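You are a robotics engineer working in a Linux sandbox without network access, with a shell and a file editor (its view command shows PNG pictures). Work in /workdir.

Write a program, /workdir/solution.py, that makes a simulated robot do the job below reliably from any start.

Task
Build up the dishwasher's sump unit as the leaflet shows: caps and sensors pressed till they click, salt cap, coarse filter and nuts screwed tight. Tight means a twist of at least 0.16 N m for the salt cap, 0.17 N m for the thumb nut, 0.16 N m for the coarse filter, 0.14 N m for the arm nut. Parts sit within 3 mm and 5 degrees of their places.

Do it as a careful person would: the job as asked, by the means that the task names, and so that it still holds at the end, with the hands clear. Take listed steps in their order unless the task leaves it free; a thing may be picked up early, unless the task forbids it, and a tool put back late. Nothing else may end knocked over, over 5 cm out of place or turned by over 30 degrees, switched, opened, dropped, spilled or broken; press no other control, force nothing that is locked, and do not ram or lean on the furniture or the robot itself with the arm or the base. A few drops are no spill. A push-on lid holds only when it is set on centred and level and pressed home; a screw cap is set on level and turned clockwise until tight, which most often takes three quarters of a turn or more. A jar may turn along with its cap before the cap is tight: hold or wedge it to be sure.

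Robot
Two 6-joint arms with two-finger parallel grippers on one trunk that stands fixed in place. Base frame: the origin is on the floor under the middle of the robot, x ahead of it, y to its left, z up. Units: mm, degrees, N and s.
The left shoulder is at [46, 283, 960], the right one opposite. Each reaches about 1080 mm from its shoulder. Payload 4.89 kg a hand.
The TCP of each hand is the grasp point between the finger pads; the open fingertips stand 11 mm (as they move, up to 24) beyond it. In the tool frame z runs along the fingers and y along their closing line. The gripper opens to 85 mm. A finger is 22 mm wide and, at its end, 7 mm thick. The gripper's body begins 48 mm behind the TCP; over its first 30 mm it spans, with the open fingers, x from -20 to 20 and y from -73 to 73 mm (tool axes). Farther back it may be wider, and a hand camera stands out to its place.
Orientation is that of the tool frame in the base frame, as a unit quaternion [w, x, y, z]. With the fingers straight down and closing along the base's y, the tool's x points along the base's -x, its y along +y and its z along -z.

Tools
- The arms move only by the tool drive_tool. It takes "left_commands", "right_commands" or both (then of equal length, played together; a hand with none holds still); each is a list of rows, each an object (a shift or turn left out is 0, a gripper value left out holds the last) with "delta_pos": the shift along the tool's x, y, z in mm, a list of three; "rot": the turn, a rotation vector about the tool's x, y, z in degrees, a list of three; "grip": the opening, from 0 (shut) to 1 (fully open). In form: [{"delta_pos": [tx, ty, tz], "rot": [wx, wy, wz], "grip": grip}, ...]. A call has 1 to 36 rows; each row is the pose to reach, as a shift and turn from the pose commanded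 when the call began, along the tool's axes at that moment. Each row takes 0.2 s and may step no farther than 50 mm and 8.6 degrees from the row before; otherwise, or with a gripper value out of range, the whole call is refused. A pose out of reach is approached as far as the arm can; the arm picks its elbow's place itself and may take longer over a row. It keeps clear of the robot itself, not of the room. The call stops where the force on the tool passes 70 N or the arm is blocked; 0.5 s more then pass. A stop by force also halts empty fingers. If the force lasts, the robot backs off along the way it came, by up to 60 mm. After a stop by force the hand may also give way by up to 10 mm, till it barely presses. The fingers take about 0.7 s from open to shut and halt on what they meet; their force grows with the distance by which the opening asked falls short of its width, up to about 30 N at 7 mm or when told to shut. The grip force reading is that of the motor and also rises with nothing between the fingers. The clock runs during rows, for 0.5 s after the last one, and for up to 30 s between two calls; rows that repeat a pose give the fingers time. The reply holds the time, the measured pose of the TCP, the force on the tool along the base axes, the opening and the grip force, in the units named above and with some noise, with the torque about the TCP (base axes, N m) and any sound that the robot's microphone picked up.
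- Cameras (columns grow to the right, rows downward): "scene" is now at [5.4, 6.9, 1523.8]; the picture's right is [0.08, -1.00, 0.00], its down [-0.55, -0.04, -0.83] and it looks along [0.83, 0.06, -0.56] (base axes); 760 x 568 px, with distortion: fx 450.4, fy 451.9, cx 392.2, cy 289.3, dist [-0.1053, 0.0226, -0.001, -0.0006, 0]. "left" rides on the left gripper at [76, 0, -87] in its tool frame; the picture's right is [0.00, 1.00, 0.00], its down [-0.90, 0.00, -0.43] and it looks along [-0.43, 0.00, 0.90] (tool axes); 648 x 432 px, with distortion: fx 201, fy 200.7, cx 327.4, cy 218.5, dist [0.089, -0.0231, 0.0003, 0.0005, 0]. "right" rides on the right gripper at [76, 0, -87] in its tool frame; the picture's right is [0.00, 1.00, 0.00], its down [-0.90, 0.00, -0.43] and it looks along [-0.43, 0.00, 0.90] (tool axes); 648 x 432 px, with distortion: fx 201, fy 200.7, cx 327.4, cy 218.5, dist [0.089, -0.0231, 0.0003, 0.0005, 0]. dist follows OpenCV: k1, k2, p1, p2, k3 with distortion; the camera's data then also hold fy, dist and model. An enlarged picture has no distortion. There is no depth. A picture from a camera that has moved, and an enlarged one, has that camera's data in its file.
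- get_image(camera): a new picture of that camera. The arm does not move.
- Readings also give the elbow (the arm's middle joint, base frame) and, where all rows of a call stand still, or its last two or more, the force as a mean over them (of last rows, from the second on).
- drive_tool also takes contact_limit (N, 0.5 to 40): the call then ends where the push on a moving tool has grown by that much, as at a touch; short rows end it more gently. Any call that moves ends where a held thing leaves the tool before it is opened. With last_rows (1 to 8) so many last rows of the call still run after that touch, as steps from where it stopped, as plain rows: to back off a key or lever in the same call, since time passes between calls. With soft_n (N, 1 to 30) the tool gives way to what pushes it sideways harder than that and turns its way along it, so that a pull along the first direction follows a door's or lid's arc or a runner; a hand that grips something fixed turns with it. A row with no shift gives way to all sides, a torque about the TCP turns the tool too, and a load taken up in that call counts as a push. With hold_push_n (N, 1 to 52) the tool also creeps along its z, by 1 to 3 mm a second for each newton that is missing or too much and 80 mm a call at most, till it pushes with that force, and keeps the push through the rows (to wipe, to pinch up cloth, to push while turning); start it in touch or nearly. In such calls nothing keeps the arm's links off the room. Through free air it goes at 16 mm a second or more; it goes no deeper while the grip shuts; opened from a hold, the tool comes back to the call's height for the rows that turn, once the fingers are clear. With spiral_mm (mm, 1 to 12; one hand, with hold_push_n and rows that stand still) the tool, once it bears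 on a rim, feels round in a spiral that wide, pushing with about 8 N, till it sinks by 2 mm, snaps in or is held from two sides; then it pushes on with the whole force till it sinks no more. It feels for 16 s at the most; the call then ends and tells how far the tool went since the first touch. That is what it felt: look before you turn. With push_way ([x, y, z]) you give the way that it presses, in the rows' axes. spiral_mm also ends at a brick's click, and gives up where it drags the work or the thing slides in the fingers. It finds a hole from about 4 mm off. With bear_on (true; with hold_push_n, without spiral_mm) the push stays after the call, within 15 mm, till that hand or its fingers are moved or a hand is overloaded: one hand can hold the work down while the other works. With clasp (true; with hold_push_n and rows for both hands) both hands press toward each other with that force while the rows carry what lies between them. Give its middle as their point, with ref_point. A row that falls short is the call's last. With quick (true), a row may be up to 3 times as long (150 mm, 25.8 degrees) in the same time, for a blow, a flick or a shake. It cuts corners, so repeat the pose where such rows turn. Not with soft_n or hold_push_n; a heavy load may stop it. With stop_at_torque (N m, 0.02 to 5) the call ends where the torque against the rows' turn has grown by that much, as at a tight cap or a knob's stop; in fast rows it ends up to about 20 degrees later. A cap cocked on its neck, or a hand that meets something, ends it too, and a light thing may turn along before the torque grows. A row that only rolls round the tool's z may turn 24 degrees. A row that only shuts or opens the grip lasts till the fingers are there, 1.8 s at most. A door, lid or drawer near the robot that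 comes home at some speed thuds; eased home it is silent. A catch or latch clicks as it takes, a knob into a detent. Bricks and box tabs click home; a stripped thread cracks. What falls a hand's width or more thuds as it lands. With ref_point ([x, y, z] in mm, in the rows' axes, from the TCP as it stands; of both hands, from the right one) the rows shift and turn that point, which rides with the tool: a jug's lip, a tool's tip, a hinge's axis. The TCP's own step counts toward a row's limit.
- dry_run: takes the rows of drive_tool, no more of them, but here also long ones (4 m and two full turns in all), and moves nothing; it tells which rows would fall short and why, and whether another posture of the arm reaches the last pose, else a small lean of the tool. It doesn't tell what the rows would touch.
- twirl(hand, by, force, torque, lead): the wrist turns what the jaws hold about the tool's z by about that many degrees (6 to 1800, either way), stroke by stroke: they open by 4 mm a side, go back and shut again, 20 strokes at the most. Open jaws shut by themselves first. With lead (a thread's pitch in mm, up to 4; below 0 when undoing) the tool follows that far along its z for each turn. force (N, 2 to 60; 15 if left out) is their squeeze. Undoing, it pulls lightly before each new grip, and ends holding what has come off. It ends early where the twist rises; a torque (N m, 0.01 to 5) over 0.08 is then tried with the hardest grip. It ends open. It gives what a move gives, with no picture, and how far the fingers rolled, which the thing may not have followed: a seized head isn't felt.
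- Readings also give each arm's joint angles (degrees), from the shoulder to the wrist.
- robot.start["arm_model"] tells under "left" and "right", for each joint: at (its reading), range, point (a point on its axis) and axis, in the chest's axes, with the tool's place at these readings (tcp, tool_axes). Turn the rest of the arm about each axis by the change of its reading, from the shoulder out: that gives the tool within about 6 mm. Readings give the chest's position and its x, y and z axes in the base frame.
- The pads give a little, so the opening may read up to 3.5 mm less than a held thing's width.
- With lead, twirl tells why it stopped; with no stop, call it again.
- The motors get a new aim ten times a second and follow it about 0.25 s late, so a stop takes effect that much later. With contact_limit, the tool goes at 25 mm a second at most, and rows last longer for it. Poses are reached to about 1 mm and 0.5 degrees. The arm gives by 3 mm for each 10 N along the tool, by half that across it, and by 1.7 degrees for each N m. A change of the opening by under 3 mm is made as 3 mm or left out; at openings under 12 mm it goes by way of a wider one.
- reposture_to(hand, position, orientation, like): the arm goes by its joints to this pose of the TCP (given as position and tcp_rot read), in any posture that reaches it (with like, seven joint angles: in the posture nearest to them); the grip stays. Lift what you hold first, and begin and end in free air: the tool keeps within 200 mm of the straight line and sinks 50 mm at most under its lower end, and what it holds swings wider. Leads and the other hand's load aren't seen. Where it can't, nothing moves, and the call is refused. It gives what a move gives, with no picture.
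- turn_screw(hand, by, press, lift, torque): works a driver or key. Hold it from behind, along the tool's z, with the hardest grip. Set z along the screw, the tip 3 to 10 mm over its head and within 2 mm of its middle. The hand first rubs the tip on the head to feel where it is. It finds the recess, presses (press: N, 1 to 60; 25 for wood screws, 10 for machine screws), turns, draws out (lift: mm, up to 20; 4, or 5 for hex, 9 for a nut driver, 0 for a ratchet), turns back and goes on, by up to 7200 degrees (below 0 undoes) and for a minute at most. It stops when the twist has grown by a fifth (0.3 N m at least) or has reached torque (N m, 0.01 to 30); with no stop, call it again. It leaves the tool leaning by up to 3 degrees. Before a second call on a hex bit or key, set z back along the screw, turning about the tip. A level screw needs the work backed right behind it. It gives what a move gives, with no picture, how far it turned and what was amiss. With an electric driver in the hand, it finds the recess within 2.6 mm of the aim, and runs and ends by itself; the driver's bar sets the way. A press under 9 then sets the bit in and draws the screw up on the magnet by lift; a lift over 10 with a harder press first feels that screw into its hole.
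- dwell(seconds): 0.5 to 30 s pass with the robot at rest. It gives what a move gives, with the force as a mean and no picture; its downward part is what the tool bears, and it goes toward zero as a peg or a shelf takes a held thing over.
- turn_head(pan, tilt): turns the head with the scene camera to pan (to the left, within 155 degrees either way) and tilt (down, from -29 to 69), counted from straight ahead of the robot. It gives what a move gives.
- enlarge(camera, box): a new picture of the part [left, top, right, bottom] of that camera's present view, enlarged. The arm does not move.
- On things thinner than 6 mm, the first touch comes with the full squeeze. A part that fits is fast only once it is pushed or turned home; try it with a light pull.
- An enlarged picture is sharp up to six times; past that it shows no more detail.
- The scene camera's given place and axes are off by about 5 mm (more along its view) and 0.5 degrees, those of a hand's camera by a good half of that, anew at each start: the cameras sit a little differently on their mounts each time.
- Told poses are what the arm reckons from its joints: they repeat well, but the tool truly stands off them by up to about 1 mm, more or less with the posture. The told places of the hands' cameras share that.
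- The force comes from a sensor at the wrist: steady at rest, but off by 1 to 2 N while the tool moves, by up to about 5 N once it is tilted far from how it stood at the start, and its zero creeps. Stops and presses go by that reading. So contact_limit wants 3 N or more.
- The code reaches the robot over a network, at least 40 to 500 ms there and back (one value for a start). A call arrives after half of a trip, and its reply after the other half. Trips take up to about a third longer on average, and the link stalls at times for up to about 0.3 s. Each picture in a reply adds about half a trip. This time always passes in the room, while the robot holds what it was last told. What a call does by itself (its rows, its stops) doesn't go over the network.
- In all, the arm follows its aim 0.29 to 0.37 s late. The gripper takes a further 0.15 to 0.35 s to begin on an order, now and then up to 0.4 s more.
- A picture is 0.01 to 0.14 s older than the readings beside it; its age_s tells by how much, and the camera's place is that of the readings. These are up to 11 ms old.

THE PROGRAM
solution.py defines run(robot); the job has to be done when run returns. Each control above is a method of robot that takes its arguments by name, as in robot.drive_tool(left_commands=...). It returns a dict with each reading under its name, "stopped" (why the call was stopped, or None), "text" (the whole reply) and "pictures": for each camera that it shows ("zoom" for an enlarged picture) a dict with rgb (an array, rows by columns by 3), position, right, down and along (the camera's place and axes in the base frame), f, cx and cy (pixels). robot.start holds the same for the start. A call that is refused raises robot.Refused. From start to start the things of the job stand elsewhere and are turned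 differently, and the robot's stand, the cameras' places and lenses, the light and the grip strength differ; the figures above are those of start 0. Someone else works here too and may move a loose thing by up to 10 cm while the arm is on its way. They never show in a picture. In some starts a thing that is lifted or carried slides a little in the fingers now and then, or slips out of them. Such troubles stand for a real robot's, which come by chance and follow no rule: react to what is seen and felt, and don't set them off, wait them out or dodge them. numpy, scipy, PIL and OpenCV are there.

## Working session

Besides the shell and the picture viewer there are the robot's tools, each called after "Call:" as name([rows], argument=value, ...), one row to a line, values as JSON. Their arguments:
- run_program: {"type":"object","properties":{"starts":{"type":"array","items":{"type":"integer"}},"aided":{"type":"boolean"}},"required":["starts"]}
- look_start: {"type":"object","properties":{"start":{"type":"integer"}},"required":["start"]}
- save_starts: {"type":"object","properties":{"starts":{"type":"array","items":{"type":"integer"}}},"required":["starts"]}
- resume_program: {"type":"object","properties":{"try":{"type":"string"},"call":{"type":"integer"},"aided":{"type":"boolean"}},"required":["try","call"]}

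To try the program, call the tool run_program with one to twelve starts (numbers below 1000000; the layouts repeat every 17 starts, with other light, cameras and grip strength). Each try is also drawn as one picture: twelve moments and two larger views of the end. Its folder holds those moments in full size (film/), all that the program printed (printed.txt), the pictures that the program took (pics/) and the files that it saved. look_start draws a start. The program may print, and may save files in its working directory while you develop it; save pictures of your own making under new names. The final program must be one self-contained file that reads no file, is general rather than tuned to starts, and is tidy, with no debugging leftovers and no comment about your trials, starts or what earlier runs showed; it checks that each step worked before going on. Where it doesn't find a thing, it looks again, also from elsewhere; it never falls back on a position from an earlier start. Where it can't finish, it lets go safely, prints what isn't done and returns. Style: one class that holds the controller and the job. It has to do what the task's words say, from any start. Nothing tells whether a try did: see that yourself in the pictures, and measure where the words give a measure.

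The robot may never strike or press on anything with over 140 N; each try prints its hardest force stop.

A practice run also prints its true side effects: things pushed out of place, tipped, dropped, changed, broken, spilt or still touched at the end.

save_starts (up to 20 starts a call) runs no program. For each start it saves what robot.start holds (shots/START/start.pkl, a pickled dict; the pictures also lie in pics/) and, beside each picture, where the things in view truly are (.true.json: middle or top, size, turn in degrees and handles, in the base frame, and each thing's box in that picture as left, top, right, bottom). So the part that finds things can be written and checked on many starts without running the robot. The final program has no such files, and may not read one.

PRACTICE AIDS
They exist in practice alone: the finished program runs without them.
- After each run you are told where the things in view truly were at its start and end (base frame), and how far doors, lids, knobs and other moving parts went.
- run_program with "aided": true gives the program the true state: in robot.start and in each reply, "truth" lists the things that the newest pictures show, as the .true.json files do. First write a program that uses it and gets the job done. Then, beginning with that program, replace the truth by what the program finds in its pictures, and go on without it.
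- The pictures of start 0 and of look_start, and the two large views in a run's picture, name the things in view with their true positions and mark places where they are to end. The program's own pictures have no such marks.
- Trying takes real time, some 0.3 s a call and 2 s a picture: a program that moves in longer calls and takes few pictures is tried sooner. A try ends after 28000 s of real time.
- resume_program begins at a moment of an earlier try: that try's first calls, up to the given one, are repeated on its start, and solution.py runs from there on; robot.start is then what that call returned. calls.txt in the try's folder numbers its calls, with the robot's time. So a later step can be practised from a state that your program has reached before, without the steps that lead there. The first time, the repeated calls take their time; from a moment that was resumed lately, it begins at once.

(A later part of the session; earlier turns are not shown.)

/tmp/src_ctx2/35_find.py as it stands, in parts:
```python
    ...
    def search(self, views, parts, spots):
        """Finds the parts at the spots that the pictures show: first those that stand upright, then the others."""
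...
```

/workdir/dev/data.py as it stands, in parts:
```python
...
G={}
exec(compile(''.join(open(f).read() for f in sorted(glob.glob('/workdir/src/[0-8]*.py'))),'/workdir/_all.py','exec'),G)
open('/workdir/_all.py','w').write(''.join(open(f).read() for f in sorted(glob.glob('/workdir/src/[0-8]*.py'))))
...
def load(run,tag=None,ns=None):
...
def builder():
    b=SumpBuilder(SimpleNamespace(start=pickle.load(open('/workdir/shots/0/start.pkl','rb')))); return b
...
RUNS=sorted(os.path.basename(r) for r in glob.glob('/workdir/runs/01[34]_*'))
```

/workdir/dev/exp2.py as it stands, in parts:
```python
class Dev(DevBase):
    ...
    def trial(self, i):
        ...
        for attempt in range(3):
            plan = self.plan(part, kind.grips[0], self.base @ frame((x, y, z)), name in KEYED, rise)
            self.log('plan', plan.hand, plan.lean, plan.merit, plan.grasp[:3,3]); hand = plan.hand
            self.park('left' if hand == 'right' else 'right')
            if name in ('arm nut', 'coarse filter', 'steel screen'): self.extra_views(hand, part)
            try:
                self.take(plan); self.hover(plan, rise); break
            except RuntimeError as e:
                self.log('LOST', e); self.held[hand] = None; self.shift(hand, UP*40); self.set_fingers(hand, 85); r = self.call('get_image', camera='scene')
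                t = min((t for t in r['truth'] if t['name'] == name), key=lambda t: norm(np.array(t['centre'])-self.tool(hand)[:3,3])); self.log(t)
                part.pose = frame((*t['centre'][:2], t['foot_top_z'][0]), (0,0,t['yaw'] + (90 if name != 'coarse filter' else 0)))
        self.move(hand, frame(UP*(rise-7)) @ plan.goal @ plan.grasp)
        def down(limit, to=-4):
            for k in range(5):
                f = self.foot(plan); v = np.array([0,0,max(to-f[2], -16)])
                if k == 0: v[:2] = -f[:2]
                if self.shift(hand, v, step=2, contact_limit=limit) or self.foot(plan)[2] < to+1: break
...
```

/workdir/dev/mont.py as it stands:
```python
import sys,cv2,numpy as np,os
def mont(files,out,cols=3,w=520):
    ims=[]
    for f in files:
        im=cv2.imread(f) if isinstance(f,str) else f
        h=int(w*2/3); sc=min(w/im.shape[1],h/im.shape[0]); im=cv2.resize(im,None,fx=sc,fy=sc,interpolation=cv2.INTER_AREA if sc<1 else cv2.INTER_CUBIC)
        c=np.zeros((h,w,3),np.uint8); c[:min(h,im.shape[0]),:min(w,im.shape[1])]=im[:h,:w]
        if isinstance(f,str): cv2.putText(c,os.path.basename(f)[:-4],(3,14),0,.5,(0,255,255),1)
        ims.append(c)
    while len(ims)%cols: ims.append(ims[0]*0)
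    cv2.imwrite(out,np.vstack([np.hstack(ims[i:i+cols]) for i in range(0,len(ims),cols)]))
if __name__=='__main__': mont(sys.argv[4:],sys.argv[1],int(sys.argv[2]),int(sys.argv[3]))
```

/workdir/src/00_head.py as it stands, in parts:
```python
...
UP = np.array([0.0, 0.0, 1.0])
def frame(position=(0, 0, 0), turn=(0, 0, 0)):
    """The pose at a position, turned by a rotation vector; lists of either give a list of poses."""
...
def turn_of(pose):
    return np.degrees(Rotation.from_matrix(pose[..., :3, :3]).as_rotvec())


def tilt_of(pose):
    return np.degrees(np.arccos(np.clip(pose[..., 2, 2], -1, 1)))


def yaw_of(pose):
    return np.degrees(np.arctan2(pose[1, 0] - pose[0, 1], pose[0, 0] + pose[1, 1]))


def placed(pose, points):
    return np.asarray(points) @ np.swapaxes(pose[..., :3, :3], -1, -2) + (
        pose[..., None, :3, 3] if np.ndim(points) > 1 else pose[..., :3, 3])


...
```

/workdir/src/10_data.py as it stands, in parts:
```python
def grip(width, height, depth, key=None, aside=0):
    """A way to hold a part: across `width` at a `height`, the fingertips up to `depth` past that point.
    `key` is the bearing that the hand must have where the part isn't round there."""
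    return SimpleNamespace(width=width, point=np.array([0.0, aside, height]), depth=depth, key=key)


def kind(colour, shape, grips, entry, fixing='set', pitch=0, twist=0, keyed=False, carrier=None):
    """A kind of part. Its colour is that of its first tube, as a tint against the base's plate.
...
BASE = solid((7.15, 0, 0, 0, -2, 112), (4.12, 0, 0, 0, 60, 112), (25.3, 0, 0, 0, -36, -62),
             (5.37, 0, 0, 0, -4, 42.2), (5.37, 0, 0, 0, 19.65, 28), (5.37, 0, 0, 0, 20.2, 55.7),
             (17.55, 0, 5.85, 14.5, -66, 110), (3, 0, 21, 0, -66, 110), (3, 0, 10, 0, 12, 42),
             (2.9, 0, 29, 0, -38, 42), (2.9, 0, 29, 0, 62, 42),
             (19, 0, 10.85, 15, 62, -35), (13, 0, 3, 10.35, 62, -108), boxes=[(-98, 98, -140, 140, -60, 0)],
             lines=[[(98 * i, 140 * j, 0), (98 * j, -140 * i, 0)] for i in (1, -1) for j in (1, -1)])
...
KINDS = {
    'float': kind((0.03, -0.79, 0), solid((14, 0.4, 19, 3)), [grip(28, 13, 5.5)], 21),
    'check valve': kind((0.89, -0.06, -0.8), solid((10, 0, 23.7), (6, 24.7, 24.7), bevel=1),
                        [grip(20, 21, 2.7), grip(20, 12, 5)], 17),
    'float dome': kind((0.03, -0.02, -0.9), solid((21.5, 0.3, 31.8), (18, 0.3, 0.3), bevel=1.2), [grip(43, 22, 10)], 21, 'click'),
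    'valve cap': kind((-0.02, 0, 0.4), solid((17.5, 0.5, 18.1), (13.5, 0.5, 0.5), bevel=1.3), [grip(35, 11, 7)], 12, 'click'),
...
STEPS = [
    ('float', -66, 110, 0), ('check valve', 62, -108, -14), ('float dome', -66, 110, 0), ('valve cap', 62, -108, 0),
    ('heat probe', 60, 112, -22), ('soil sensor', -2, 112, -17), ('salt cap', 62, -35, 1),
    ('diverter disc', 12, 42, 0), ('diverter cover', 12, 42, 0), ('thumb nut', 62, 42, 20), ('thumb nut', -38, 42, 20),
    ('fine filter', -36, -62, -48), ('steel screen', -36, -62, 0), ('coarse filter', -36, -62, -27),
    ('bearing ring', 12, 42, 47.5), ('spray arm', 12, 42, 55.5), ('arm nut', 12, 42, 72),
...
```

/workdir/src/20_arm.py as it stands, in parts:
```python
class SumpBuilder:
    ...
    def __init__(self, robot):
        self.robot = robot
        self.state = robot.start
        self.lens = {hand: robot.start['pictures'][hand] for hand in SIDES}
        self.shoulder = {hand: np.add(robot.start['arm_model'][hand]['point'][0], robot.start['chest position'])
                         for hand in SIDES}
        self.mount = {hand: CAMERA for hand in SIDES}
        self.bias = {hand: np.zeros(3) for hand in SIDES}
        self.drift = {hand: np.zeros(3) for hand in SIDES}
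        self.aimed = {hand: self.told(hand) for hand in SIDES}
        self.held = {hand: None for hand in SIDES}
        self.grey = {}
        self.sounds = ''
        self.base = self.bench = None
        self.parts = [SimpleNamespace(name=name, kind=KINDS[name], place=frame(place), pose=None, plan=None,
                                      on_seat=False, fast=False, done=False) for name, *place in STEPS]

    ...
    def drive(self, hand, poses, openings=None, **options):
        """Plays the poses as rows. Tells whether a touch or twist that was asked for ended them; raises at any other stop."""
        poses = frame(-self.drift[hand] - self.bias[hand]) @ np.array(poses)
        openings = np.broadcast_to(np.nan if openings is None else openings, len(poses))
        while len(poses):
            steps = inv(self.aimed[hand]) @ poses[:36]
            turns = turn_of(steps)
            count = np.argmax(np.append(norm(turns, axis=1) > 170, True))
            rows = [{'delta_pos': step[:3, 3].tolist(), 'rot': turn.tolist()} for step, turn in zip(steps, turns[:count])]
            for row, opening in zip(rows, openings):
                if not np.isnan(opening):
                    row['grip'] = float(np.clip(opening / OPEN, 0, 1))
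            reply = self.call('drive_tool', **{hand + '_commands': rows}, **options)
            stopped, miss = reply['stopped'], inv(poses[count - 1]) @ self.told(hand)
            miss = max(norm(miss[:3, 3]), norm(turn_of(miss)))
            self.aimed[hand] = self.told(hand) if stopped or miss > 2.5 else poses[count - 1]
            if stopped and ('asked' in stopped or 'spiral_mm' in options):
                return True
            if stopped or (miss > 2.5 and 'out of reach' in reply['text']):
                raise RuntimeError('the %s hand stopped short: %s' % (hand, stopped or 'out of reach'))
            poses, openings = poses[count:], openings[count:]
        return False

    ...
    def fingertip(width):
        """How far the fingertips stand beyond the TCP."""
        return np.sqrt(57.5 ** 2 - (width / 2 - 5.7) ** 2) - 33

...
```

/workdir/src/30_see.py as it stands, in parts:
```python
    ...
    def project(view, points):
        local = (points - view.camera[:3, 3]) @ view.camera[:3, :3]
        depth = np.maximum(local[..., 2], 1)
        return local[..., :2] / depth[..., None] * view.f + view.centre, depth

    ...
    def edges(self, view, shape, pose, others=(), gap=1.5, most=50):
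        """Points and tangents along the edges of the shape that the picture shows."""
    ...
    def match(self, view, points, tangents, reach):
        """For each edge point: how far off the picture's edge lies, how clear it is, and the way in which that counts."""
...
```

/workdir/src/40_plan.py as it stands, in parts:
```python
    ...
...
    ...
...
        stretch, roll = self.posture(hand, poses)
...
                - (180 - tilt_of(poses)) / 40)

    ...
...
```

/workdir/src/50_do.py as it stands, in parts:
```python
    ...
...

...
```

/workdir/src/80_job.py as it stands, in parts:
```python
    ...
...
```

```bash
                spots = spots if turn else spots[self.ground(spots) < self.base[2, 3]]
                for upright in (True, False):
                    for match in self.candidates(views, spots, upright):
                        part = next((part for part in self.parts if part.name == match.name and part.pose is None), None)
                        if part and not self.taken(placed(match.pose, part.kind.middle[None]), part)[0]:
                            part.pose = match.pose
                            if not upright or match.score < 0.5:
                                self.inspect(part)

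    def locate(self, part):
        """Makes sure where a loose part and its neighbours lie, searching anew for any that have gone."""
        for _ in range(3):
            known = [other for other in self.parts if other.pose is not None]
            if part.pose is not None:
                self.inspect(part)
                if all(other.pose is not None for other in known):
                    return
            self.find_parts()
        if part.pose is None:
            raise RuntimeError('the %s was not found' % part.name)

''')

open('src/40_plan.py','w').write('''    # ---- Grasps

    def grasps(self, grip, leans):
        """All ways to take a grip, as tool poses in the part's frame, indexed by lean, depth and bearing."""
        depths = grip.depth * np.array([1, 0.65, 0.3, 0])
        return (frame(grip.point, np.outer(BEARINGS, UP)) @ frame(turn=np.outer(leans, (0, -1, 0)))[:, None, None]
                @ DOWN @ frame(np.outer(depths - self.fingertip(grip.width), UP))[:, None])

    def room(self, hand, poses, balls, part, shape, pose, rise):
        """The gap around the open hand at each of the poses, with the part as this shape at that pose;
        far below zero where the hand can't come down from `rise` above."""
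        own = np.array(self.columns(shape, pose))
        own[:, 4] = np.maximum(own[:, 4] - 3, 0)
        flat = poses.reshape(-1, 4, 4)
        usable = self.reaches(hand, flat) & self.reaches(hand, frame(UP * rise) @ flat) & (flat[:, 2, 2] < -0.3)
        gaps = np.full(len(flat), -99.0)
        if usable.any():
            gaps[usable] = self.clearance(hand, flat[usable], balls, np.vstack([self.obstacles(part), own]))
        return gaps.reshape(poses.shape[:-2])

    def merits(self, hand, poses, gaps):
        """How good poses are for their room, for the arm and for keeping the hand upright."""
        stretch, roll = self.posture(hand, poses)
        return (np.where(gaps > 2.5, np.minimum(gaps, 6), -99) - abs(roll) / 400 - np.maximum(stretch - 770, 0) / 50
                - (180 - tilt_of(poses)) / 40)

    def plan(self, part, goals, keyed, rise):
        """The best hand, grasp and goal for moving a part; the goals may be turned about their axes unless `keyed`."""
        kind, best, count, leans = part.kind, None, len(BEARINGS), np.arange(-140, 141, 10)
        turns = [0, count // 2] if keyed else range(count)
        costs = (np.where(leans > 0, leans / 25, -leans / 100)[:, None] + np.array([0, 1, 2.5, 4]))[..., None, None]
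        for (rank, grip), hand, play in product(enumerate(kind.grips), SIDES, (10, 6)):
            grasps, balls = self.grasps(grip, leans), self.hand_balls(grip.width, grip.width + play)
            takes = part.pose @ grasps
            taking = self.merits(hand, takes, self.room(hand, takes, balls, part, kind.shape, part.pose, 50))
            if grip.key is not None:
                taking[..., BEARINGS % 180 != grip.key] = -99
            for goal in goals if taking.max() > -50 else ():
                shape, centre = kind.shape if keyed else kind.core, frame(grip.point * (0, 1, 0))
                puts = goal @ grasps
                putting = self.merits(hand, puts, self.room(hand, puts, balls, part, shape, goal, rise))
                total = np.stack([taking + np.roll(putting, -turn, 2) for turn in (turns[:1] if centre[1, 3] else turns)], -1)
                total -= costs + 1.2 * (10 - play) + (0 if centre[1, 3] else 3 * rank)
                lean, depth, bearing, turn = np.unravel_index(total.argmax(), total.shape)
                if total.max() > (best.merit if best else -50):
                    grasp = grasps[lean, depth, bearing]
                    best = SimpleNamespace(hand=hand, part=part, grip=grip, grasp=grasp, merit=total.max(), start=part.pose,
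                                           opening=grip.width + play,
                                           goal=puts[lean, depth, (bearing + turns[turn]) % count] @ inv(grasp))
        return best

    def plan_rest(self, part):
        """A plan for setting an awkwardly lying part on a free spot of the mat: upright, or else with its top to the robot."""
        kind, obstacles = part.kind, self.obstacles(part)
        x0, x1, y0, y1 = BENCH.boxes[0, :4] + (kind.radius + 12) * np.array([1, -1, 1, -1])
        spots = placed(self.bench, [(x, y, MAT + 2) for x in np.arange(x0, x1, 10) for y in np.arange(y0, y1, 10)])
        obstacles, local = obstacles[obstacles[:, 5] > MAT], placed(inv(self.base), spots)
        apart = np.maximum(abs(local[:, None, :2] - obstacles[:, :2]) - obstacles[:, 2:4], 0)
        gaps = (norm(apart, axis=2) - obstacles[:, 4] - np.minimum(obstacles[:, 5] - MAT, 60) / 2).min(1) - kind.radius
        merits = np.minimum(gaps, 35) - norm(spots - part.pose[:3, 3], axis=1) / 20
        chosen = []
        for _ in range(3):
            chosen.append(spots[merits.argmax()])
            merits[norm(spots - chosen[-1], axis=1) < 50] = -999
        lying = frame(UP * kind.shape.tubes[:, 0].max(), (0, -90, 0)) @ frame(-UP * kind.height / 2)
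        for goals in ([frame(spot) for spot in chosen if kind.stands], [frame(spot) @ lying for spot in chosen]):
            plan = self.plan(part, goals, False, 25)
            if plan:
                return plan
        raise RuntimeError('there is no room to take the %s' % part.name)

    def plan_strokes(self, part):
        """The hand, grasp and angle that give the longest strokes for screwing a part down."""
        grip, best, count, leans = part.kind.grips[0], None, len(BEARINGS), np.arange(-40, 41, 5)
        grasps, balls = self.grasps(grip, leans)[:, :3], self.hand_balls(grip.width, grip.width + 8)
        seat = frame((*part.pose[:2, 3], (self.base @ part.place)[2, 3]), UP * yaw_of(part.pose))
        for hand in SIDES:
            gaps = self.room(hand, seat @ grasps, balls, part, part.kind.core, seat, 30)
            rolls = self.posture(hand, seat @ grasps)[1]
            for lean, depth, start in zip(*np.nonzero((gaps > 2.5) & (grip.key is None or BEARINGS % 180 == grip.key))):
                steps = (start - np.arange(17)) % count
                going = (gaps[lean, depth, steps[1:]] > 2.5) & (abs(np.diff(rolls[lean, depth, steps])) < 90)
                length = np.argmin(np.append(going, False))
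                merit = (10 * length + 8 * min(gaps[lean, depth, steps[:length + 1]].min(), 6) - 2 * abs(leans[lean])
                         - 25 * depth - abs(rolls[lean, depth, start] + 5 * length) / 20)
                if length >= 4 and merit > (best.merit if best else -999):
                    best = SimpleNamespace(hand=hand, part=part, grip=grip, grasp=grasps[lean, depth, start], merit=merit,
                                           opening=grip.width + 8, stroke=10 * length, lean=abs(leans[lean]))
        if not best:
            raise RuntimeError('there is no room to turn the %s' % part.name)
        return best

''')
sub('src/00_head.py','from types import','from itertools import product\nfrom types import')

open('src/50_do.py','w').write('''    # ---- Taking and setting down

    def take(self, plan):
        """Picks the part up, after a last look at where it lies."""
        hand, part, kind = plan.hand, plan.part, plan.part.kind
        self.use(hand)
        self.travel(hand, frame(UP * 50) @ part.pose @ plan.grasp, plan.opening)
        view = self.look_at(hand, kind, part.pose)
        slack = (2, 2, 0.3, 0, 0, 0 if kind.round or tilt_of(part.pose) > 1 else 3)
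        pose, score = self.fit([view], kind.shape, part.pose, slack, self.around(part, part.pose))
        if score < 0.25:
            raise RuntimeError('the %s is not where it was' % part.name)
        part.pose = plan.start = pose
        goal = part.pose @ plan.grasp
        if self.move(hand, frame(UP * 14) @ goal, contact_limit=8) or self.move(hand, goal, 4, contact_limit=6):
            if norm(self.tool(hand)[:3, 3] - goal[:3, 3]) > 2.5:
                raise RuntimeError('something is in the way of taking the %s' % part.name)
            self.shift(hand, UP * 1.2)
        self.set_fingers(hand, 0)
        if not -5 < self.width(hand) - plan.grip.width < 3:
            raise RuntimeError('the fingers missed the %s' % part.name)
        plan.grasp = inv(part.pose) @ self.tool(hand)
        plan.grasp = plan.grasp @ frame((0, placed(inv(plan.grasp), plan.grip.point)[1], 0))
        self.held[hand], part.plan = plan, plan
        self.in_hand(plan, 1)
        self.shift(hand, UP * 45, 15)

    def carried(self, plan):
        """The pose of the held part."""
        return self.tool(plan.hand) @ inv(plan.grasp)

    def in_hand(self, plan, slide):
        """Looks how the part lies in the fingers, where it may have slid by about `slide`."""
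        kind = plan.part.kind
        if self.width(plan.hand) < plan.grip.width - 6:
            raise RuntimeError('the %s has slipped out' % plan.part.name)
        view = self.look_at(plan.hand, kind, self.carried(plan), 6)
        pose, spin = view.tool @ inv(plan.grasp), 0 if kind.round else 2
        about = frame(placed(pose, plan.grip.point), turn_of(pose))
        about = about @ frame(turn=UP * np.degrees(np.arctan2(-plan.grasp[0, 1], plan.grasp[1, 1])))
        still, score = self.fit([view], kind.shape, pose, (slide, 0.5, 0.3, 0.2, 0.5, spin), about=about)
        slid, better = self.fit([view], kind.shape, still, (3, 0.5, 3, 0.3, 8, spin), reaches=(6, 5, 4, 3, 2, 1.5, 1, 1), about=about)
        plan.grasp = inv(slid if better > score + 0.08 else still) @ view.tool

    def hover(self, plan, rise):
        """Holds the part over its seat, and finds both in pictures taken there."""
        hand, part = plan.hand, plan.part
        spin = frame(turn=UP * yaw_of(inv(self.base) @ plan.goal))
        self.travel(hand, frame(UP * rise) @ plan.goal @ plan.grasp)
        self.in_hand(plan, 1)
        for radius in (80, 140):
            seat = self.find_seat(self.look(hand, plan.goal[:3, 3], radius), part, self.carried(plan))
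            if seat is not None:
                plan.goal = seat @ spin
                self.move(hand, frame(UP * (rise - 7)) @ plan.goal @ plan.grasp)
                return True
        return False

    def lower(self, plan, limit):
        """Lowers the held part onto its goal until it bears on something; tells how high above the goal that is."""
        for _ in range(8):
            way = plan.goal[:3, 3] - self.carried(plan)[:3, 3] - 4 * UP
            if way[2] > -1 or self.shift(plan.hand, np.append(way[:2], max(way[2], -16)), 2, contact_limit=limit):
                break
        return self.carried(plan)[2, 3] - plan.goal[2, 3]

    def feel_in(self, plan):
        """Feels for the seat in a small spiral, for a part that bears on its rim."""
        aim = self.aim(plan.hand)
        self.drive(plan.hand, [aim] * 3, hold_push_n=8, spiral_mm=3, push_way=(-aim[2, :3]).tolist())
        plan.goal[:2, 3] = self.carried(plan)[:2, 3]

    def release(self, plan):
        hand = plan.hand
        plan.part.pose = self.carried(plan)
        self.set_fingers(hand, plan.opening)
        self.held[hand] = None
        self.shift(hand, UP * 40, 15)

    def set_down(self, plan):
        self.travel(plan.hand, frame(UP * 25) @ plan.goal @ plan.grasp)
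        self.lower(plan, 4)
        self.release(plan)

    def set_on(self, plan):
        """Sets the held part on its seat, or lays it back where it doesn't go on."""
        part, kind = plan.part, plan.part.kind
        height = min(SET_ON[kind.fixing], kind.entry - 1.5)
        for attempt in range(3):
            if not self.hover(plan, kind.entry + 10):
                plan.goal = plan.start
                self.set_down(plan)
                self.find_base()
                return
            if self.lower(plan, 4) > height and self.lower(plan, 8) > height and attempt:
                self.feel_in(plan)
            if self.carried(plan)[2, 3] - plan.goal[2, 3] <= height:
                self.release(plan)
                part.on_seat = True
                return
            self.shift(plan.hand, UP * (plan.goal[2, 3] + kind.entry + 10 - self.carried(plan)[2, 3]), 8)
        plan.goal = plan.start
        self.set_down(plan)

    def bring(self, part):
        """Brings a loose part to its seat; one that lies awkwardly is first laid so that it is easy to take."""
        self.locate(part)
        plan, seat = None, self.base @ part.place
        if tilt_of(part.pose) < 5 or not part.kind.stands:
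            plan = self.plan(part, [seat, seat @ frame(turn=UP * 180)][:1 + part.kind.keyed], part.kind.keyed, part.kind.entry + 10)
        if plan:
            self.take(plan)
            self.set_on(plan)
        else:
            plan = self.plan_rest(part)
            self.take(plan)
            self.set_down(plan)

    def check(self, part):
        """Looks how a part sits on its seat. Tells how high above its place it stands, or None if it is off its seat."""
        hand, kind, views = part.plan.hand, part.kind, []
        top = placed(self.base @ part.place, UP * kind.height)
        for aside in (0, 0.4, -0.4):
            if aside or norm(self.tool(hand)[:3, 3] - top) > 150:
                self.face(hand, top, 200, aside)
            views.append(self.look(hand, top, 80))
            seat = self.find_seat(views[-1], part, part.pose)
            seat = self.base @ part.place if seat is None else seat
            pose = frame((*seat[:2, 3], max(part.pose[2, 3], seat[2, 3])), UP * yaw_of(part.pose))
            slack = (0.5 * len(views), 0.5 * len(views), 3, len(views), len(views), 0 if kind.round else 5)
            pose, score = self.fit(views, kind.shape, pose, slack, self.around(part, pose))
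            off, askew = pose[:3, 3] - seat[:3, 3], abs((yaw_of(inv(seat) @ pose) + 90) % 180 - 90) * kind.keyed
            if score > 0.35 and norm(off[:2]) < 2 and max(tilt_of(pose), askew) < 3.5 and -3 < off[2] < SET_ON[kind.fixing] + 1:
                part.pose = frame(np.append(placed(pose, kind.middle)[:2], pose[2, 3]), UP * yaw_of(pose))
                return off[2]
        part.pose, part.on_seat, part.fast = pose, False, False
        return None

    # ---- Pressing and screwing

    def press(self, part):
        """Presses on a part with the shut fingertips; tells whether it clicked."""
        hand, top = part.plan.hand, placed(part.pose, UP * part.kind.height)
        pose = frame(top, turn_of(part.plan.goal @ part.plan.grasp))
        edge = np.clip(-60 * pose[2, 0], -10, 10)
        pose = pose @ frame((-edge, 0, -self.fingertip(0)))
        self.use(hand)
        self.travel(hand, frame(UP * 25) @ pose, 0)
        self.move(hand, frame(UP * 4) @ pose, 7, contact_limit=8)
        self.shift(hand, -UP * 8, 1.5, contact_limit=5)
        for force in (20, 14):
            if 'snap' not in self.sounds and 'click' not in self.sounds:
                self.shift(hand, -UP * (force / 2 + 2), 1, contact_limit=force)
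        self.shift(hand, UP * 30, 10)
        self.set_fingers(hand, OPEN)
        return 'snap' in self.sounds or 'click' in self.sounds

    def turn(self, plan, angle, step, load=0.0, **options):
        """Turns the held part clockwise along its thread; tells whether a twist stopped it, and by how much it turned."""
        part, before = plan.part, self.tool(plan.hand)
        angles, axis = np.linspace(0, angle, 1 + int(np.ceil(angle / step)))[1:], part.pose[:3, 3]
        screws = frame(axis - np.outer(angles / 360 * part.kind.pitch + load, UP), -np.outer(angles, UP)) @ frame(-axis)
        stopped = self.drive(plan.hand, (screws @ self.aim(plan.hand))[np.r_[:len(angles), -1]], **options)
        turned = -yaw_of(self.tool(plan.hand) @ inv(before))
        height = max(axis[2] - turned / 360 * part.kind.pitch, (self.base @ part.place)[2, 3])
        part.pose = frame((*axis[:2], height), UP * (yaw_of(part.pose) - turned))
        return stopped, turned

    def twist(self, plan):
        """The reading of the twist against turning clockwise about the part's axis."""
        lever = (self.tool(plan.hand) - plan.part.pose)[:3, 3] / 1000
        return self.state[plan.hand + '_ft_torque'][2] + np.cross(lever, self.state[plan.hand + '_wrist_force'])[2]

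    def idle_twist(self, plan):
        readings = [self.twist(plan)]
        for _ in range(2):
            self.call('dwell', seconds=0.5)
            readings.append(self.twist(plan))
        return np.mean(readings)

    def tighten(self, plan):
        """Shuts the fingers and turns on in small steps; tells the greatest twist reached and by how much the hand turned."""
        idle, readings, turned = self.idle_twist(plan), [], 0
        self.set_fingers(plan.hand, 0)
        while turned < min(plan.stroke - 4, 60):
            turned += max(self.turn(plan, 4, 4)[1], 2)
            readings.append(self.twist(plan) - idle)
            level = np.mean(readings[-2:])
            if level > plan.part.kind.twist + 0.09 or (turned > 18 and max(readings[-3:]) < 0.08):
                break
        return np.convolve([0] + readings, (0.5, 0.5), 'valid').max(), turned

    def screw(self, part):
        """Screws a part down stroke by stroke; tells whether it took its twist."""
        kind, plan, turned, near = part.kind, None, 0, False
        expected = (part.pose - self.base @ part.place)[2, 3] / kind.pitch * 360
        while turned < expected + 1000:
            if plan and plan.grip.key is None:
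                back = frame(part.pose[:3, 3], np.outer(np.linspace(0, sweep, 2 + int(sweep / 20)), UP))
                back = back @ frame(turn=UP * (bearing - sweep)) @ plan.grasp
                self.drive(hand, back[np.r_[:len(back), -1]], plan.opening, quick=True)
                part.pose = frame(part.pose[:3, 3], UP * bearing)
            else:
                if plan:
                    self.set_fingers(hand, plan.opening)
                    self.shift(hand, UP * 30)
                plan = self.plan_strokes(part)
                hand, bearing = plan.hand, yaw_of(part.pose)
                self.use(hand)
                self.travel(hand, frame(UP * 30) @ part.pose @ plan.grasp, plan.opening)
                self.move(hand, part.pose @ plan.grasp, 5, contact_limit=8)
            twist, sweep = self.tighten(plan) if near else (0, 0)
            if twist > kind.twist + 0.02:
                break
            if not near:
                self.set_fingers(hand, 0)
            if not -5 < self.width(hand) - plan.grip.width < 3:
                raise RuntimeError('the fingers missed the %s' % part.name)
            stopped, more = self.turn(plan, max(plan.stroke - sweep, 1), 8 if turned < expected - 400 / kind.pitch - 160 else 5, 0.7,
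                                      stop_at_torque=0.14 + plan.lean / 300)
            sweep += more
            turned += max(sweep, 30)
            near = stopped or turned > expected
        self.set_fingers(hand, plan.opening)
        self.shift(hand, UP * 40, 15)
        part.plan = plan
        return twist > kind.twist + 0.02

''')

open('src/80_job.py','w').write('''    # ---- The job

    def recover(self):
        """After a mishap: lays back what a hand still holds, opens the fingers and lifts the hands clear."""
        for hand, plan in self.held.items():
            if plan and self.width(hand) > plan.grip.width - 5:
                self.shift(hand, UP * 30, 10)
                plan.goal = plan.start
                self.set_down(plan)
            elif plan:
                self.held[hand], part, spot = None, plan.part, self.carried(plan)[:3, 3]
                seat = self.base @ part.place
                part.on_seat = norm((spot - seat[:3, 3])[:2]) < 15
                part.pose = plan.goal if part.on_seat else frame((*spot[:2], self.ground(spot)), turn_of(self.carried(plan)))
            elif self.tool(hand)[2, 3] < self.base[2, 3] + 120:
                self.set_fingers(hand, min(self.width(hand) + 8, OPEN))
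                self.shift(hand, UP * 50, 10)

    def build(self, part):
        """Brings a part to its seat, fastens it there and checks it, in as many attempts as that takes."""
        kind = part.kind
        for _ in range(10):
            try:
                height = self.check(part) if part.on_seat else None
                if height is None:
                    self.sounds = ''
                    self.bring(part)
                elif height < 2.5 and (part.fast or kind.fixing == 'set'):
                    part.done = True
                    return
                elif kind.fixing == 'set':
                    part.on_seat = False
                else:
                    part.fast = self.press(part) if kind.fixing == 'click' else self.screw(part)
            except (RuntimeError, self.robot.Refused) as trouble:
                print('With the %s: %s.' % (part.name, trouble))
                self.recover()
        raise RuntimeError('the %s could not be fitted' % part.name)

    def work(self):
        try:
            self.find_base()
            self.find_parts()
            for part in self.parts:
                self.build(part)
        except (RuntimeError, self.robot.Refused) as trouble:
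            print('Giving up: %s.' % trouble)
        for hand in SIDES:
            self.park(hand)
        undone = [part.name for part in self.parts if not part.done]
        print('Not done: %s.' % ', '.join(undone) if undone else 'The sump unit is built.')

''')
open('src/90_run.py','w').write('''
def run(robot):
    SumpBuilder(robot).work()
''')
E
./mk.sh && wc solution.py && python3 -m pyflakes solution.py 2>&1 | head
```

```text
 1287  9752 77727 solution.py
python3.13: No module named pyflakes
```

```bash
cd /workdir && cat > dev/ed.py <<'E'
import os
os.chdir('/workdir/src')
def sub(path, old, new, count=1):
    s=open(path).read(); assert old in s, (path, old[:70]); open(path,'w').write(s.replace(old,new,count))
def between(path, a, b, new):
    s=open(path).read(); i=s.index(a); j=s.index(b,i) if b else len(s); open(path,'w').write(s[:i]+new+s[j:])
H,D,A,S,BS,F,P,DO,J='00_head.py 10_data.py 20_arm.py 30_see.py 33_base.py 35_find.py 40_plan.py 50_do.py 80_job.py'.split()
E
python3 - <<'E'
exec(open('/workdir/dev/ed.py').read())
sub(P,"        turns = [0, count // 2] if keyed else range(count)\n","")
between(P,"                shape, centre = ","                lean, depth, bearing","""                puts = goal @ grasps
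                putting = self.merits(hand, puts, self.room(hand, puts, balls, part, kind.shape if keyed else kind.core, goal, rise))
                total = np.stack([taking + np.roll(putting, -turn, 2) for turn in range(1 if keyed else count)], -1)
                total -= costs + 1.2 * (10 - play) + 3 * rank
""")
sub(P,"(bearing + turns[turn]) % count","(bearing + turn) % count")
sub(P,".min(1) - kind.radius\n",".min(1) - max(kind.radius, kind.length + 9)\n")
E
cat > dev/devbase.py <<'E'

import os, pickle, time, re, traceback, json
np.set_printoptions(suppress=True, precision=2, linewidth=200)
START = int(re.search(r'start(\d+)', os.getcwd()).group(1)) if 'start' in os.getcwd() else -1
def overlay(self, view, items, scale=1.5):
    im = cv2.resize(view.rgb[:, :, ::-1], None, fx=scale, fy=scale, interpolation=cv2.INTER_CUBIC)
    for shape, pose, others in items:
        for u in self.project(view, self.edges(view, shape, pose, others)[0])[0]:
            cv2.circle(im, tuple((((u + .5) * scale - .5) * 16).astype(int)), 20, (255, 0, 255), -1, cv2.LINE_AA, 4)
    return im
def shape_name(shape):
    return 'base' if shape is BASE else next((n for n, k in KINDS.items() if k.shape is shape), 'other')
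def loud(name, show):
    def method(self, *a, **k):
        t = time.process_time(); r = getattr(SumpBuilder, name)(self, *a, **k)
        self.log('*', name, show(self, r, *a), f'cpu{time.process_time()-t:.0f}' if time.process_time()-t > 3 else ''); return r
    return method
class DevBase(SumpBuilder):
    ncall = 0; nview = 0; quiet = 0; tag = ''
    def rel(self, pose):
        if pose is None: return 'None'
        p = inv(self.base) @ pose; return f'{p[:3,3].round(1)} t{tilt_of(p):.1f} y{yaw_of(p):.0f}'
    def show_plan(self, p):
        if not p: return 'None'
        g = p.grasp; return f'{p.hand} grip{p.grip.width} open{p.opening} lean{180-tilt_of(g):.0f} merit{p.merit:.1f} tipz{placed(g,(0,0,self.fingertip(p.grip.width)))[2]:.1f} ' + (f'stroke{p.stroke}' if hasattr(p,'stroke') else f'take{180-tilt_of(p.start@g):.0f} put{180-tilt_of(p.goal@g):.0f} goal {self.rel(p.goal)}')
    def log(self, *a):
        with open('log.txt', 'a') as f: print(*a, file=f)
    def call(self, control, **k):
        self.ncall += 1; r = super().call(control, **k)
        if control not in ('enlarge', 'get_image', 'dwell'):
            h = k.get('hand') or ('left' if 'left_commands' in k else 'right')
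            n = len(k.get(h + '_commands', ()))
            opts = ' '.join(f'{a[:4]}={b:.2f}'.rstrip('0').rstrip('.') for a, b in k.items() if 'commands' not in a and a not in ('push_way', 'hand', 'ref_point'))
            extra = [l for l in r['text'].split('\n') if not re.match(r'(time|left_|right_|chest|head pan|ok$|done$|\w+ joints allow)', l) and l.strip()]
            extra = re.sub(r'stopped in row (\d+) \(\w+ hand\): the (force|torque) [^|]*asked[^|]*', r'\2@\1', ' | '.join(extra))
            p = self.held[h]; foot = (self.carried(p) - p.goal)[:3,3].round(1) if p else ''
            self.log(f"#{self.ncall} t{r['time']:.0f} {h[0]}{n} {opts} p{np.array(r[h+'_position'])} F{r[h+'_wrist_force']} T{r[h+'_ft_torque'][2]} w{r[h+'_width']}/{r[h+'_grip_force']} {foot}", extra[:400])
            if 'heard' in extra or 'out of reach' in extra or 'stopped' in extra: self.log('*  !', self.ncall, extra[:200])
        return r
    def picture(self, camera, box):
        v = super().picture(camera, box); v.rgb = self.state['pictures']['zoom']['rgb']; self.nview += 1; v.n = self.nview; v.fits = []; v.tag = self.tag; v.call = self.ncall
        self.save_view(v); return v
    def look(self, hand, point, radius):
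        v = super().look(hand, point, radius); self.save_view(v); return v
    def save_view(self, v):
        os.makedirs('v', exist_ok=True)
        d = {k: x for k, x in vars(v).items() if k not in ('image', 'rgb', 'maps')}; d['truth'] = self.state.get('truth'); d['base'] = self.base; d['bench'] = self.bench; d['grey'] = self.grey
        d['parts'] = [(p.name, p.pose, p.on_seat) for p in self.parts]
        pickle.dump(d, open(f'v/{v.n:03d}.pkl', 'wb'))
        if not os.path.exists(f'v/{v.n:03d}.png'): cv2.imwrite(f'v/{v.n:03d}.png', v.rgb[:, :, ::-1])
    def fit(self, views, shape, pose, slack, others=(), reaches=(3, 3, 2, 1.5, 1, 1), about=None):
        new, score = super().fit(views, shape, pose, slack, others, reaches, about)
        if not self.quiet and self.grey:
            about = frame(pose[:3, 3]) if about is None else about
            d = inv(about) @ new @ inv(pose) @ about; v = views[-1]
            self.log(f'   fit {shape_name(shape)} v{[v.n for v in views]} d{d[:3,3]} r{turn_of(d).round(1)} s{score:.2f} n{len(self.edges(v, shape, new, others)[0])} at {self.rel(new)}')
            v.fits.append((shape_name(shape), new)); self.save_view(v)
        return new, score
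    def settle(self, *a, **k):
        self.quiet += 1; m = super().settle(*a, **k); self.quiet -= 1; self.matches = getattr(self, 'matches', [])[-200:] + [m]; return m
    def review(self, views, but=None):
        before = [p for p in self.parts if p.pose is not None]; self.quiet += 1; super().review(views, but); self.quiet -= 1
        for p in before:
            if p.pose is None: self.log('* FORGOT', p.name, [v.n for v in views])
    def inspect(self, part):
        self.matches = []; self.tag = 'inspect ' + part.name; n = self.nview; was = self.rel(part.pose); t = time.process_time(); super().inspect(part); self.tag = ''
        self.log('* inspect', part.name, f'v{n+2}-{self.nview}', was, '->', self.rel(part.pose), f's{max(m.score for m in self.matches):.2f}/{self.matches[-1].score:.2f} cpu{time.process_time()-t:.0f}')
    def survey(self, turn):
        self.tag = 'survey'; r = super().survey(turn); self.tag = ''; self.log('* survey', turn, f'v{r[0].n}-{r[-1].n}', [p.name for p in self.parts if p.pose is None][:5]); return r
    candidates = loud('candidates', lambda s, r, *a: ' '.join(f'{m.name.split()[-1]}:{m.score*100:.0f}' for m in r))
    adjust = loud('adjust', lambda s, r, h, *a: f'{h} {r[1]:.2f} {r[0][:3,3].round(1)} yaw{yaw_of(r[0]):.1f}')
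    plan = loud('plan', lambda s, r, *a: s.show_plan(r))
    plan_strokes = loud('plan_strokes', lambda s, r, *a: s.show_plan(r))
    lower = loud('lower', lambda s, r, p, lim: f'{lim} {r:.1f}')
    check = loud('check', lambda s, r, p: f'{p.name} v{s.nview} {r if r is None else round(r,1)} {s.rel(p.pose)}')
    press = loud('press', lambda s, r, p: r)
    screw = loud('screw', lambda s, r, p: f'{r} after {s.idle_after:.2f}')
    def tighten(self, plan):
        self.tw = []; r = super().tighten(plan); self.log('* tighten', f'{r[0]:.2f} {r[1]:.0f} grip{self.state[plan.hand+"_grip_force"]}', np.round(np.array(self.tw) * 100).astype(int)); return r
    idle_after = 0
    def twist(self, plan):
        r = super().twist(plan); self.tw = getattr(self, 'tw', []) + [r]; return r
    def turn(self, plan, angle, step, load=0.0, **k):
        r = super().turn(plan, angle, step, load, **k)
        if k: self.log('   turned', r[0], round(r[1]))
        return r
    def keep(self, name):
        pickle.dump({k: v for k, v in vars(self).items() if k not in ('robot', 'matches')}, open(f'state_{name}.pkl', 'wb'))
    def restore(self, path):
        fresh = self.robot.start; vars(self).update(pickle.load(open(path, 'rb'))); self.state = {**self.state, **{k: v for k, v in fresh.items() if k != 'pictures'}}
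        for p, (name, *place) in zip(self.parts, STEPS): p.kind, p.place = KINDS[p.name], frame(place)
    def build(self, part):
        i = next(i for i, p in enumerate(self.parts) if p is part)
        if part.done or (self.only is not None and i not in self.only): return
        self.log('* =====', i, part.name, 'call', self.ncall, 't', round(self.state['time'])); self.keep(i); super().build(part)
    def recover(self):
        self.log('* MISHAP', self.ncall, traceback.format_exc().strip().split('\n')[-1][:300]); super().recover()
    only = None; resumed = False
    def find_base(self):
        if self.resumed: return
        super().find_base()
    def find_parts(self):
        if self.resumed: self.resumed = False; return
        super().find_parts(); self.log('* parts', '; '.join(f'{p.name} {self.rel(p.pose)}' for p in self.parts if p.pose is None or tilt_of(p.pose) > 1))
def run(robot):
    d = Dev(robot) if 'pictures' in robot.start and 'arm_model' in robot.start and robot.start['time'] < 1 else None
    if d is None:
        d = Dev.__new__(Dev); d.robot = robot; d.state = {}; d.restore(json.load(open('/workdir/dev/resume.json'))[str(START)]); d.resumed = True
    d.only = ONLY.get(START)
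    try: d.work()
    except Exception: d.log('* CRASH', traceback.format_exc())
    d.log('* end t', round(d.state['time']), 'undone', sum(not p.done for p in d.parts))
E
cat > dev/full.py <<'E'
ONLY = {}
class Dev(DevBase):
    pass
E
cat > /tmp/a.py <<'E'
import sys; sys.path.insert(0,'/workdir/dev')
from data import *
import json
# planner check on poses found offline earlier
for r in RUNS:
    f=f'/tmp/found_{r}.pkl'
    if not os.path.exists(f): continue
    b=builder(); b.base=b.bench=load(r,'survey')[0].base
    for p,(n,pose) in zip(b.parts,pickle.load(open(f,'rb'))): p.pose=pose
    out=[]; t0=time.time()
    for p in b.parts:
        seat=b.base@p.place; k=p.kind; s=''
        for tries in range(3):
            if p.pose is None: s+='?'; break
            plan=None
            if tilt_of(p.pose)<5 or not k.stands: plan=b.plan(p,[seat,seat@frame(turn=UP*180)][:1+k.keyed],k.keyed,k.entry+10)
            direct=bool(plan)
            try: plan=plan or b.plan_rest(p)
            except RuntimeError: s+='NOROOM'; break
            s+=f"{'' if direct else 'R'}{plan.hand[0]}{180-tilt_of(plan.grasp):.0f}{'*' if plan.grip is not k.grips[0] else ''}:{plan.merit:.0f}{'' if direct else '>'}"
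            if direct: break
            p.pose=frame(-2*UP)@plan.goal
        p.pose=seat; p.on_seat=True
        if k.fixing=='screw':
            try: q=b.plan_strokes(p); s+=f'({q.hand[0]}{q.lean},{q.stroke})'
            except RuntimeError: s+='(NOSTROKE)'
        out.append(s)
    print(r[9:],f'{time.time()-t0:.0f}s',' '.join(out),flush=True)
E
python3 /tmp/a.py
```

```text
0 8s l0:11 r10:9 l0:12 r10:11 NOROOM l0:12 r20:9(r25,110) l10:8 l10:11 l20:9(l20,40) Rl0:6>l0:12(l10,140) r0:11 r0:11 r10:9(r0,160) Rl0:9>l10:8 l10:4 l10:10(l15,120)
9 9s l0:11 l10:10 l0:12 l10:11 l0:12 l0:12 l20:9(l0,160) l0:11 l0:12 l0:12(l5,140) Rl10:9>l0:12(l10,140) r10:8 l0:11 ?(l0,160) l0:11 l0:8 Rl0:10>l0:12(l0,160)
1 7s l0:11 NOROOM l0:12 l20:6 l0:12 l0:12 l30:6(l25,140) l0:11 l0:12 l10:11(l5,80) Rl60:5>l0:12(l10,140) l10:9 l10:8 r20*:6(l0,160) Rl10:9>l0:11 ? Rl10:9>l0:12(l0,160)
10 13s l0:11 r10:9 Rl0:10>l0:12 r10:11 Rl80:-5>l50:4 l0:12 Rr30:4>r20:9(l5,160) l0:11 l0:12 l0:12(l0,120) ?(l10,140) l0:11 r0:11 r0:10(l0,160) Rl0:9>l0:11 l0:8 Rl0:10>l0:12(l0,160)
13 12s l0:11 r0:11 l0:12 r10:11 l0:12 l0:12 r10:11(r10,130) Rl0:10>l0:11 l0:12 l10:11(l10,80) l0:12(r10,140) r0:11 r0:11 r0:10(l0,160) l0:11 l0:7 Rl0:9>l0:12(l0,160)
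16 6s l0:11 r40:2 l0:12 l30:8 l10:9 l0:12 r50:5(l25,80) l10:8 l10:11 l20:9(l15,40) Rl60:5>l0:12(l10,140) l10:9 r20:6 r20:7(l5,110) l10:8 l20:-1 l10:10(l10,110)
2 12s l0:11 r0:11 l0:12 r10:11 NOROOM l0:12 r10:11(r10,130) l0:11 l0:12 l10:11(l10,80) l0:12(r10,140) r0:11 r0:11 r0:10(l0,160) Rl0:9>l0:11 l0:8 Rl0:10>l0:12(l0,160)
4 10s l0:11 r0:11 l0:12 r0:12 NOROOM l0:12 Rr60:4>r0:11(r0,160) r0:11 l0:11 l10:10(r10,50) l0:12(r10,140) r0:11 r0:11 r0:11(r0,160) l10:8 r0:7 l10:10(r0,160)
5 10s l0:11 r10:10 l0:12 Rr50:5>r10:11 l0:12 l0:12 r10:11(l15,130) l0:11 l0:12 l0:11(l0,120) Rl20:7>l0:12(l10,140) r0:11 r0:11 r0:10(l0,160) Rl0:10>l0:11 l0:8 l0:12(l0,160)
6 10s l0:11 r10:9 l0:12 r10:11 l0:12 l0:12 r20:9(l5,160) l0:11 l0:12 l0:12(l0,120) Rl40:6>l0:12(l10,140) l0:11 r0:11 r0:10(l0,160) Rl0:8>l0:11 l0:8 l0:12(l0,160)
```

```bash
cd /workdir && cat > /tmp/a.py <<'E'
import sys; sys.path.insert(0,'/workdir/dev')
from data import *
import json
ims=[]
for r in ['013_start0','014_start2','014_start4','014_start10']:
    V=load(r,'near heat'); base=V[0].base
    pose=dict(pickle.load(open(f'/tmp/found_{r}.pkl','rb')))['heat probe']; p=inv(base)@pose
    print(r,'foot',p[:3,3].round(1),'head',placed(p,(0,0,31)).round(1),'axis',p[:3,2].round(2))
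    ims.append(overlay(V[1],[(KINDS['heat probe'].shape,pose)]))
mont(ims,'/tmp/m.png',2,560)
for s in (0,2,3,4,7,10,14):
    T=json.load(open(f'/workdir/shots/{s}/pics/000_scene.true.json'))['things']; a=next(t for t in T if t['name']=='spray arm')['centre']
    for t in T:
        if t['name']=='heat probe': print(s,np.array(t['centre'])-(a[0]+155,a[1],808),t['yaw'],t['tilt'])
E
python3 /tmp/a.py
```

```text
013_start0 foot [-67.8 192.5 -53.2] head [-52.4 165.6 -51.4] axis [ 0.5  -0.87  0.06]
014_start2 foot [-69.  155.7 -53.4] head [-64.3 186.3 -51.4] axis [0.15 0.99 0.06]
014_start4 foot [-56.8 178.7 -55.6] head [-33.1 159.2 -51. ] axis [ 0.76 -0.63  0.15]
014_start10 foot [-58.1 200.5 -51.3] head [-68.8 171.5 -49.9] axis [-0.34 -0.94  0.04]
0 [-58. 175. -51.] 30.0 90
2 [-66. 175. -51.] 172.0 90
3 [-59. 168. -51.] 19.0 90
4 [-43. 166. -51.] 140.0 90
7 [-81. 174. -51.] 4.0 90
10 [-65. 182. -51.] -19.0 90
14 [-82. 168. -51.] 89.0 90
```

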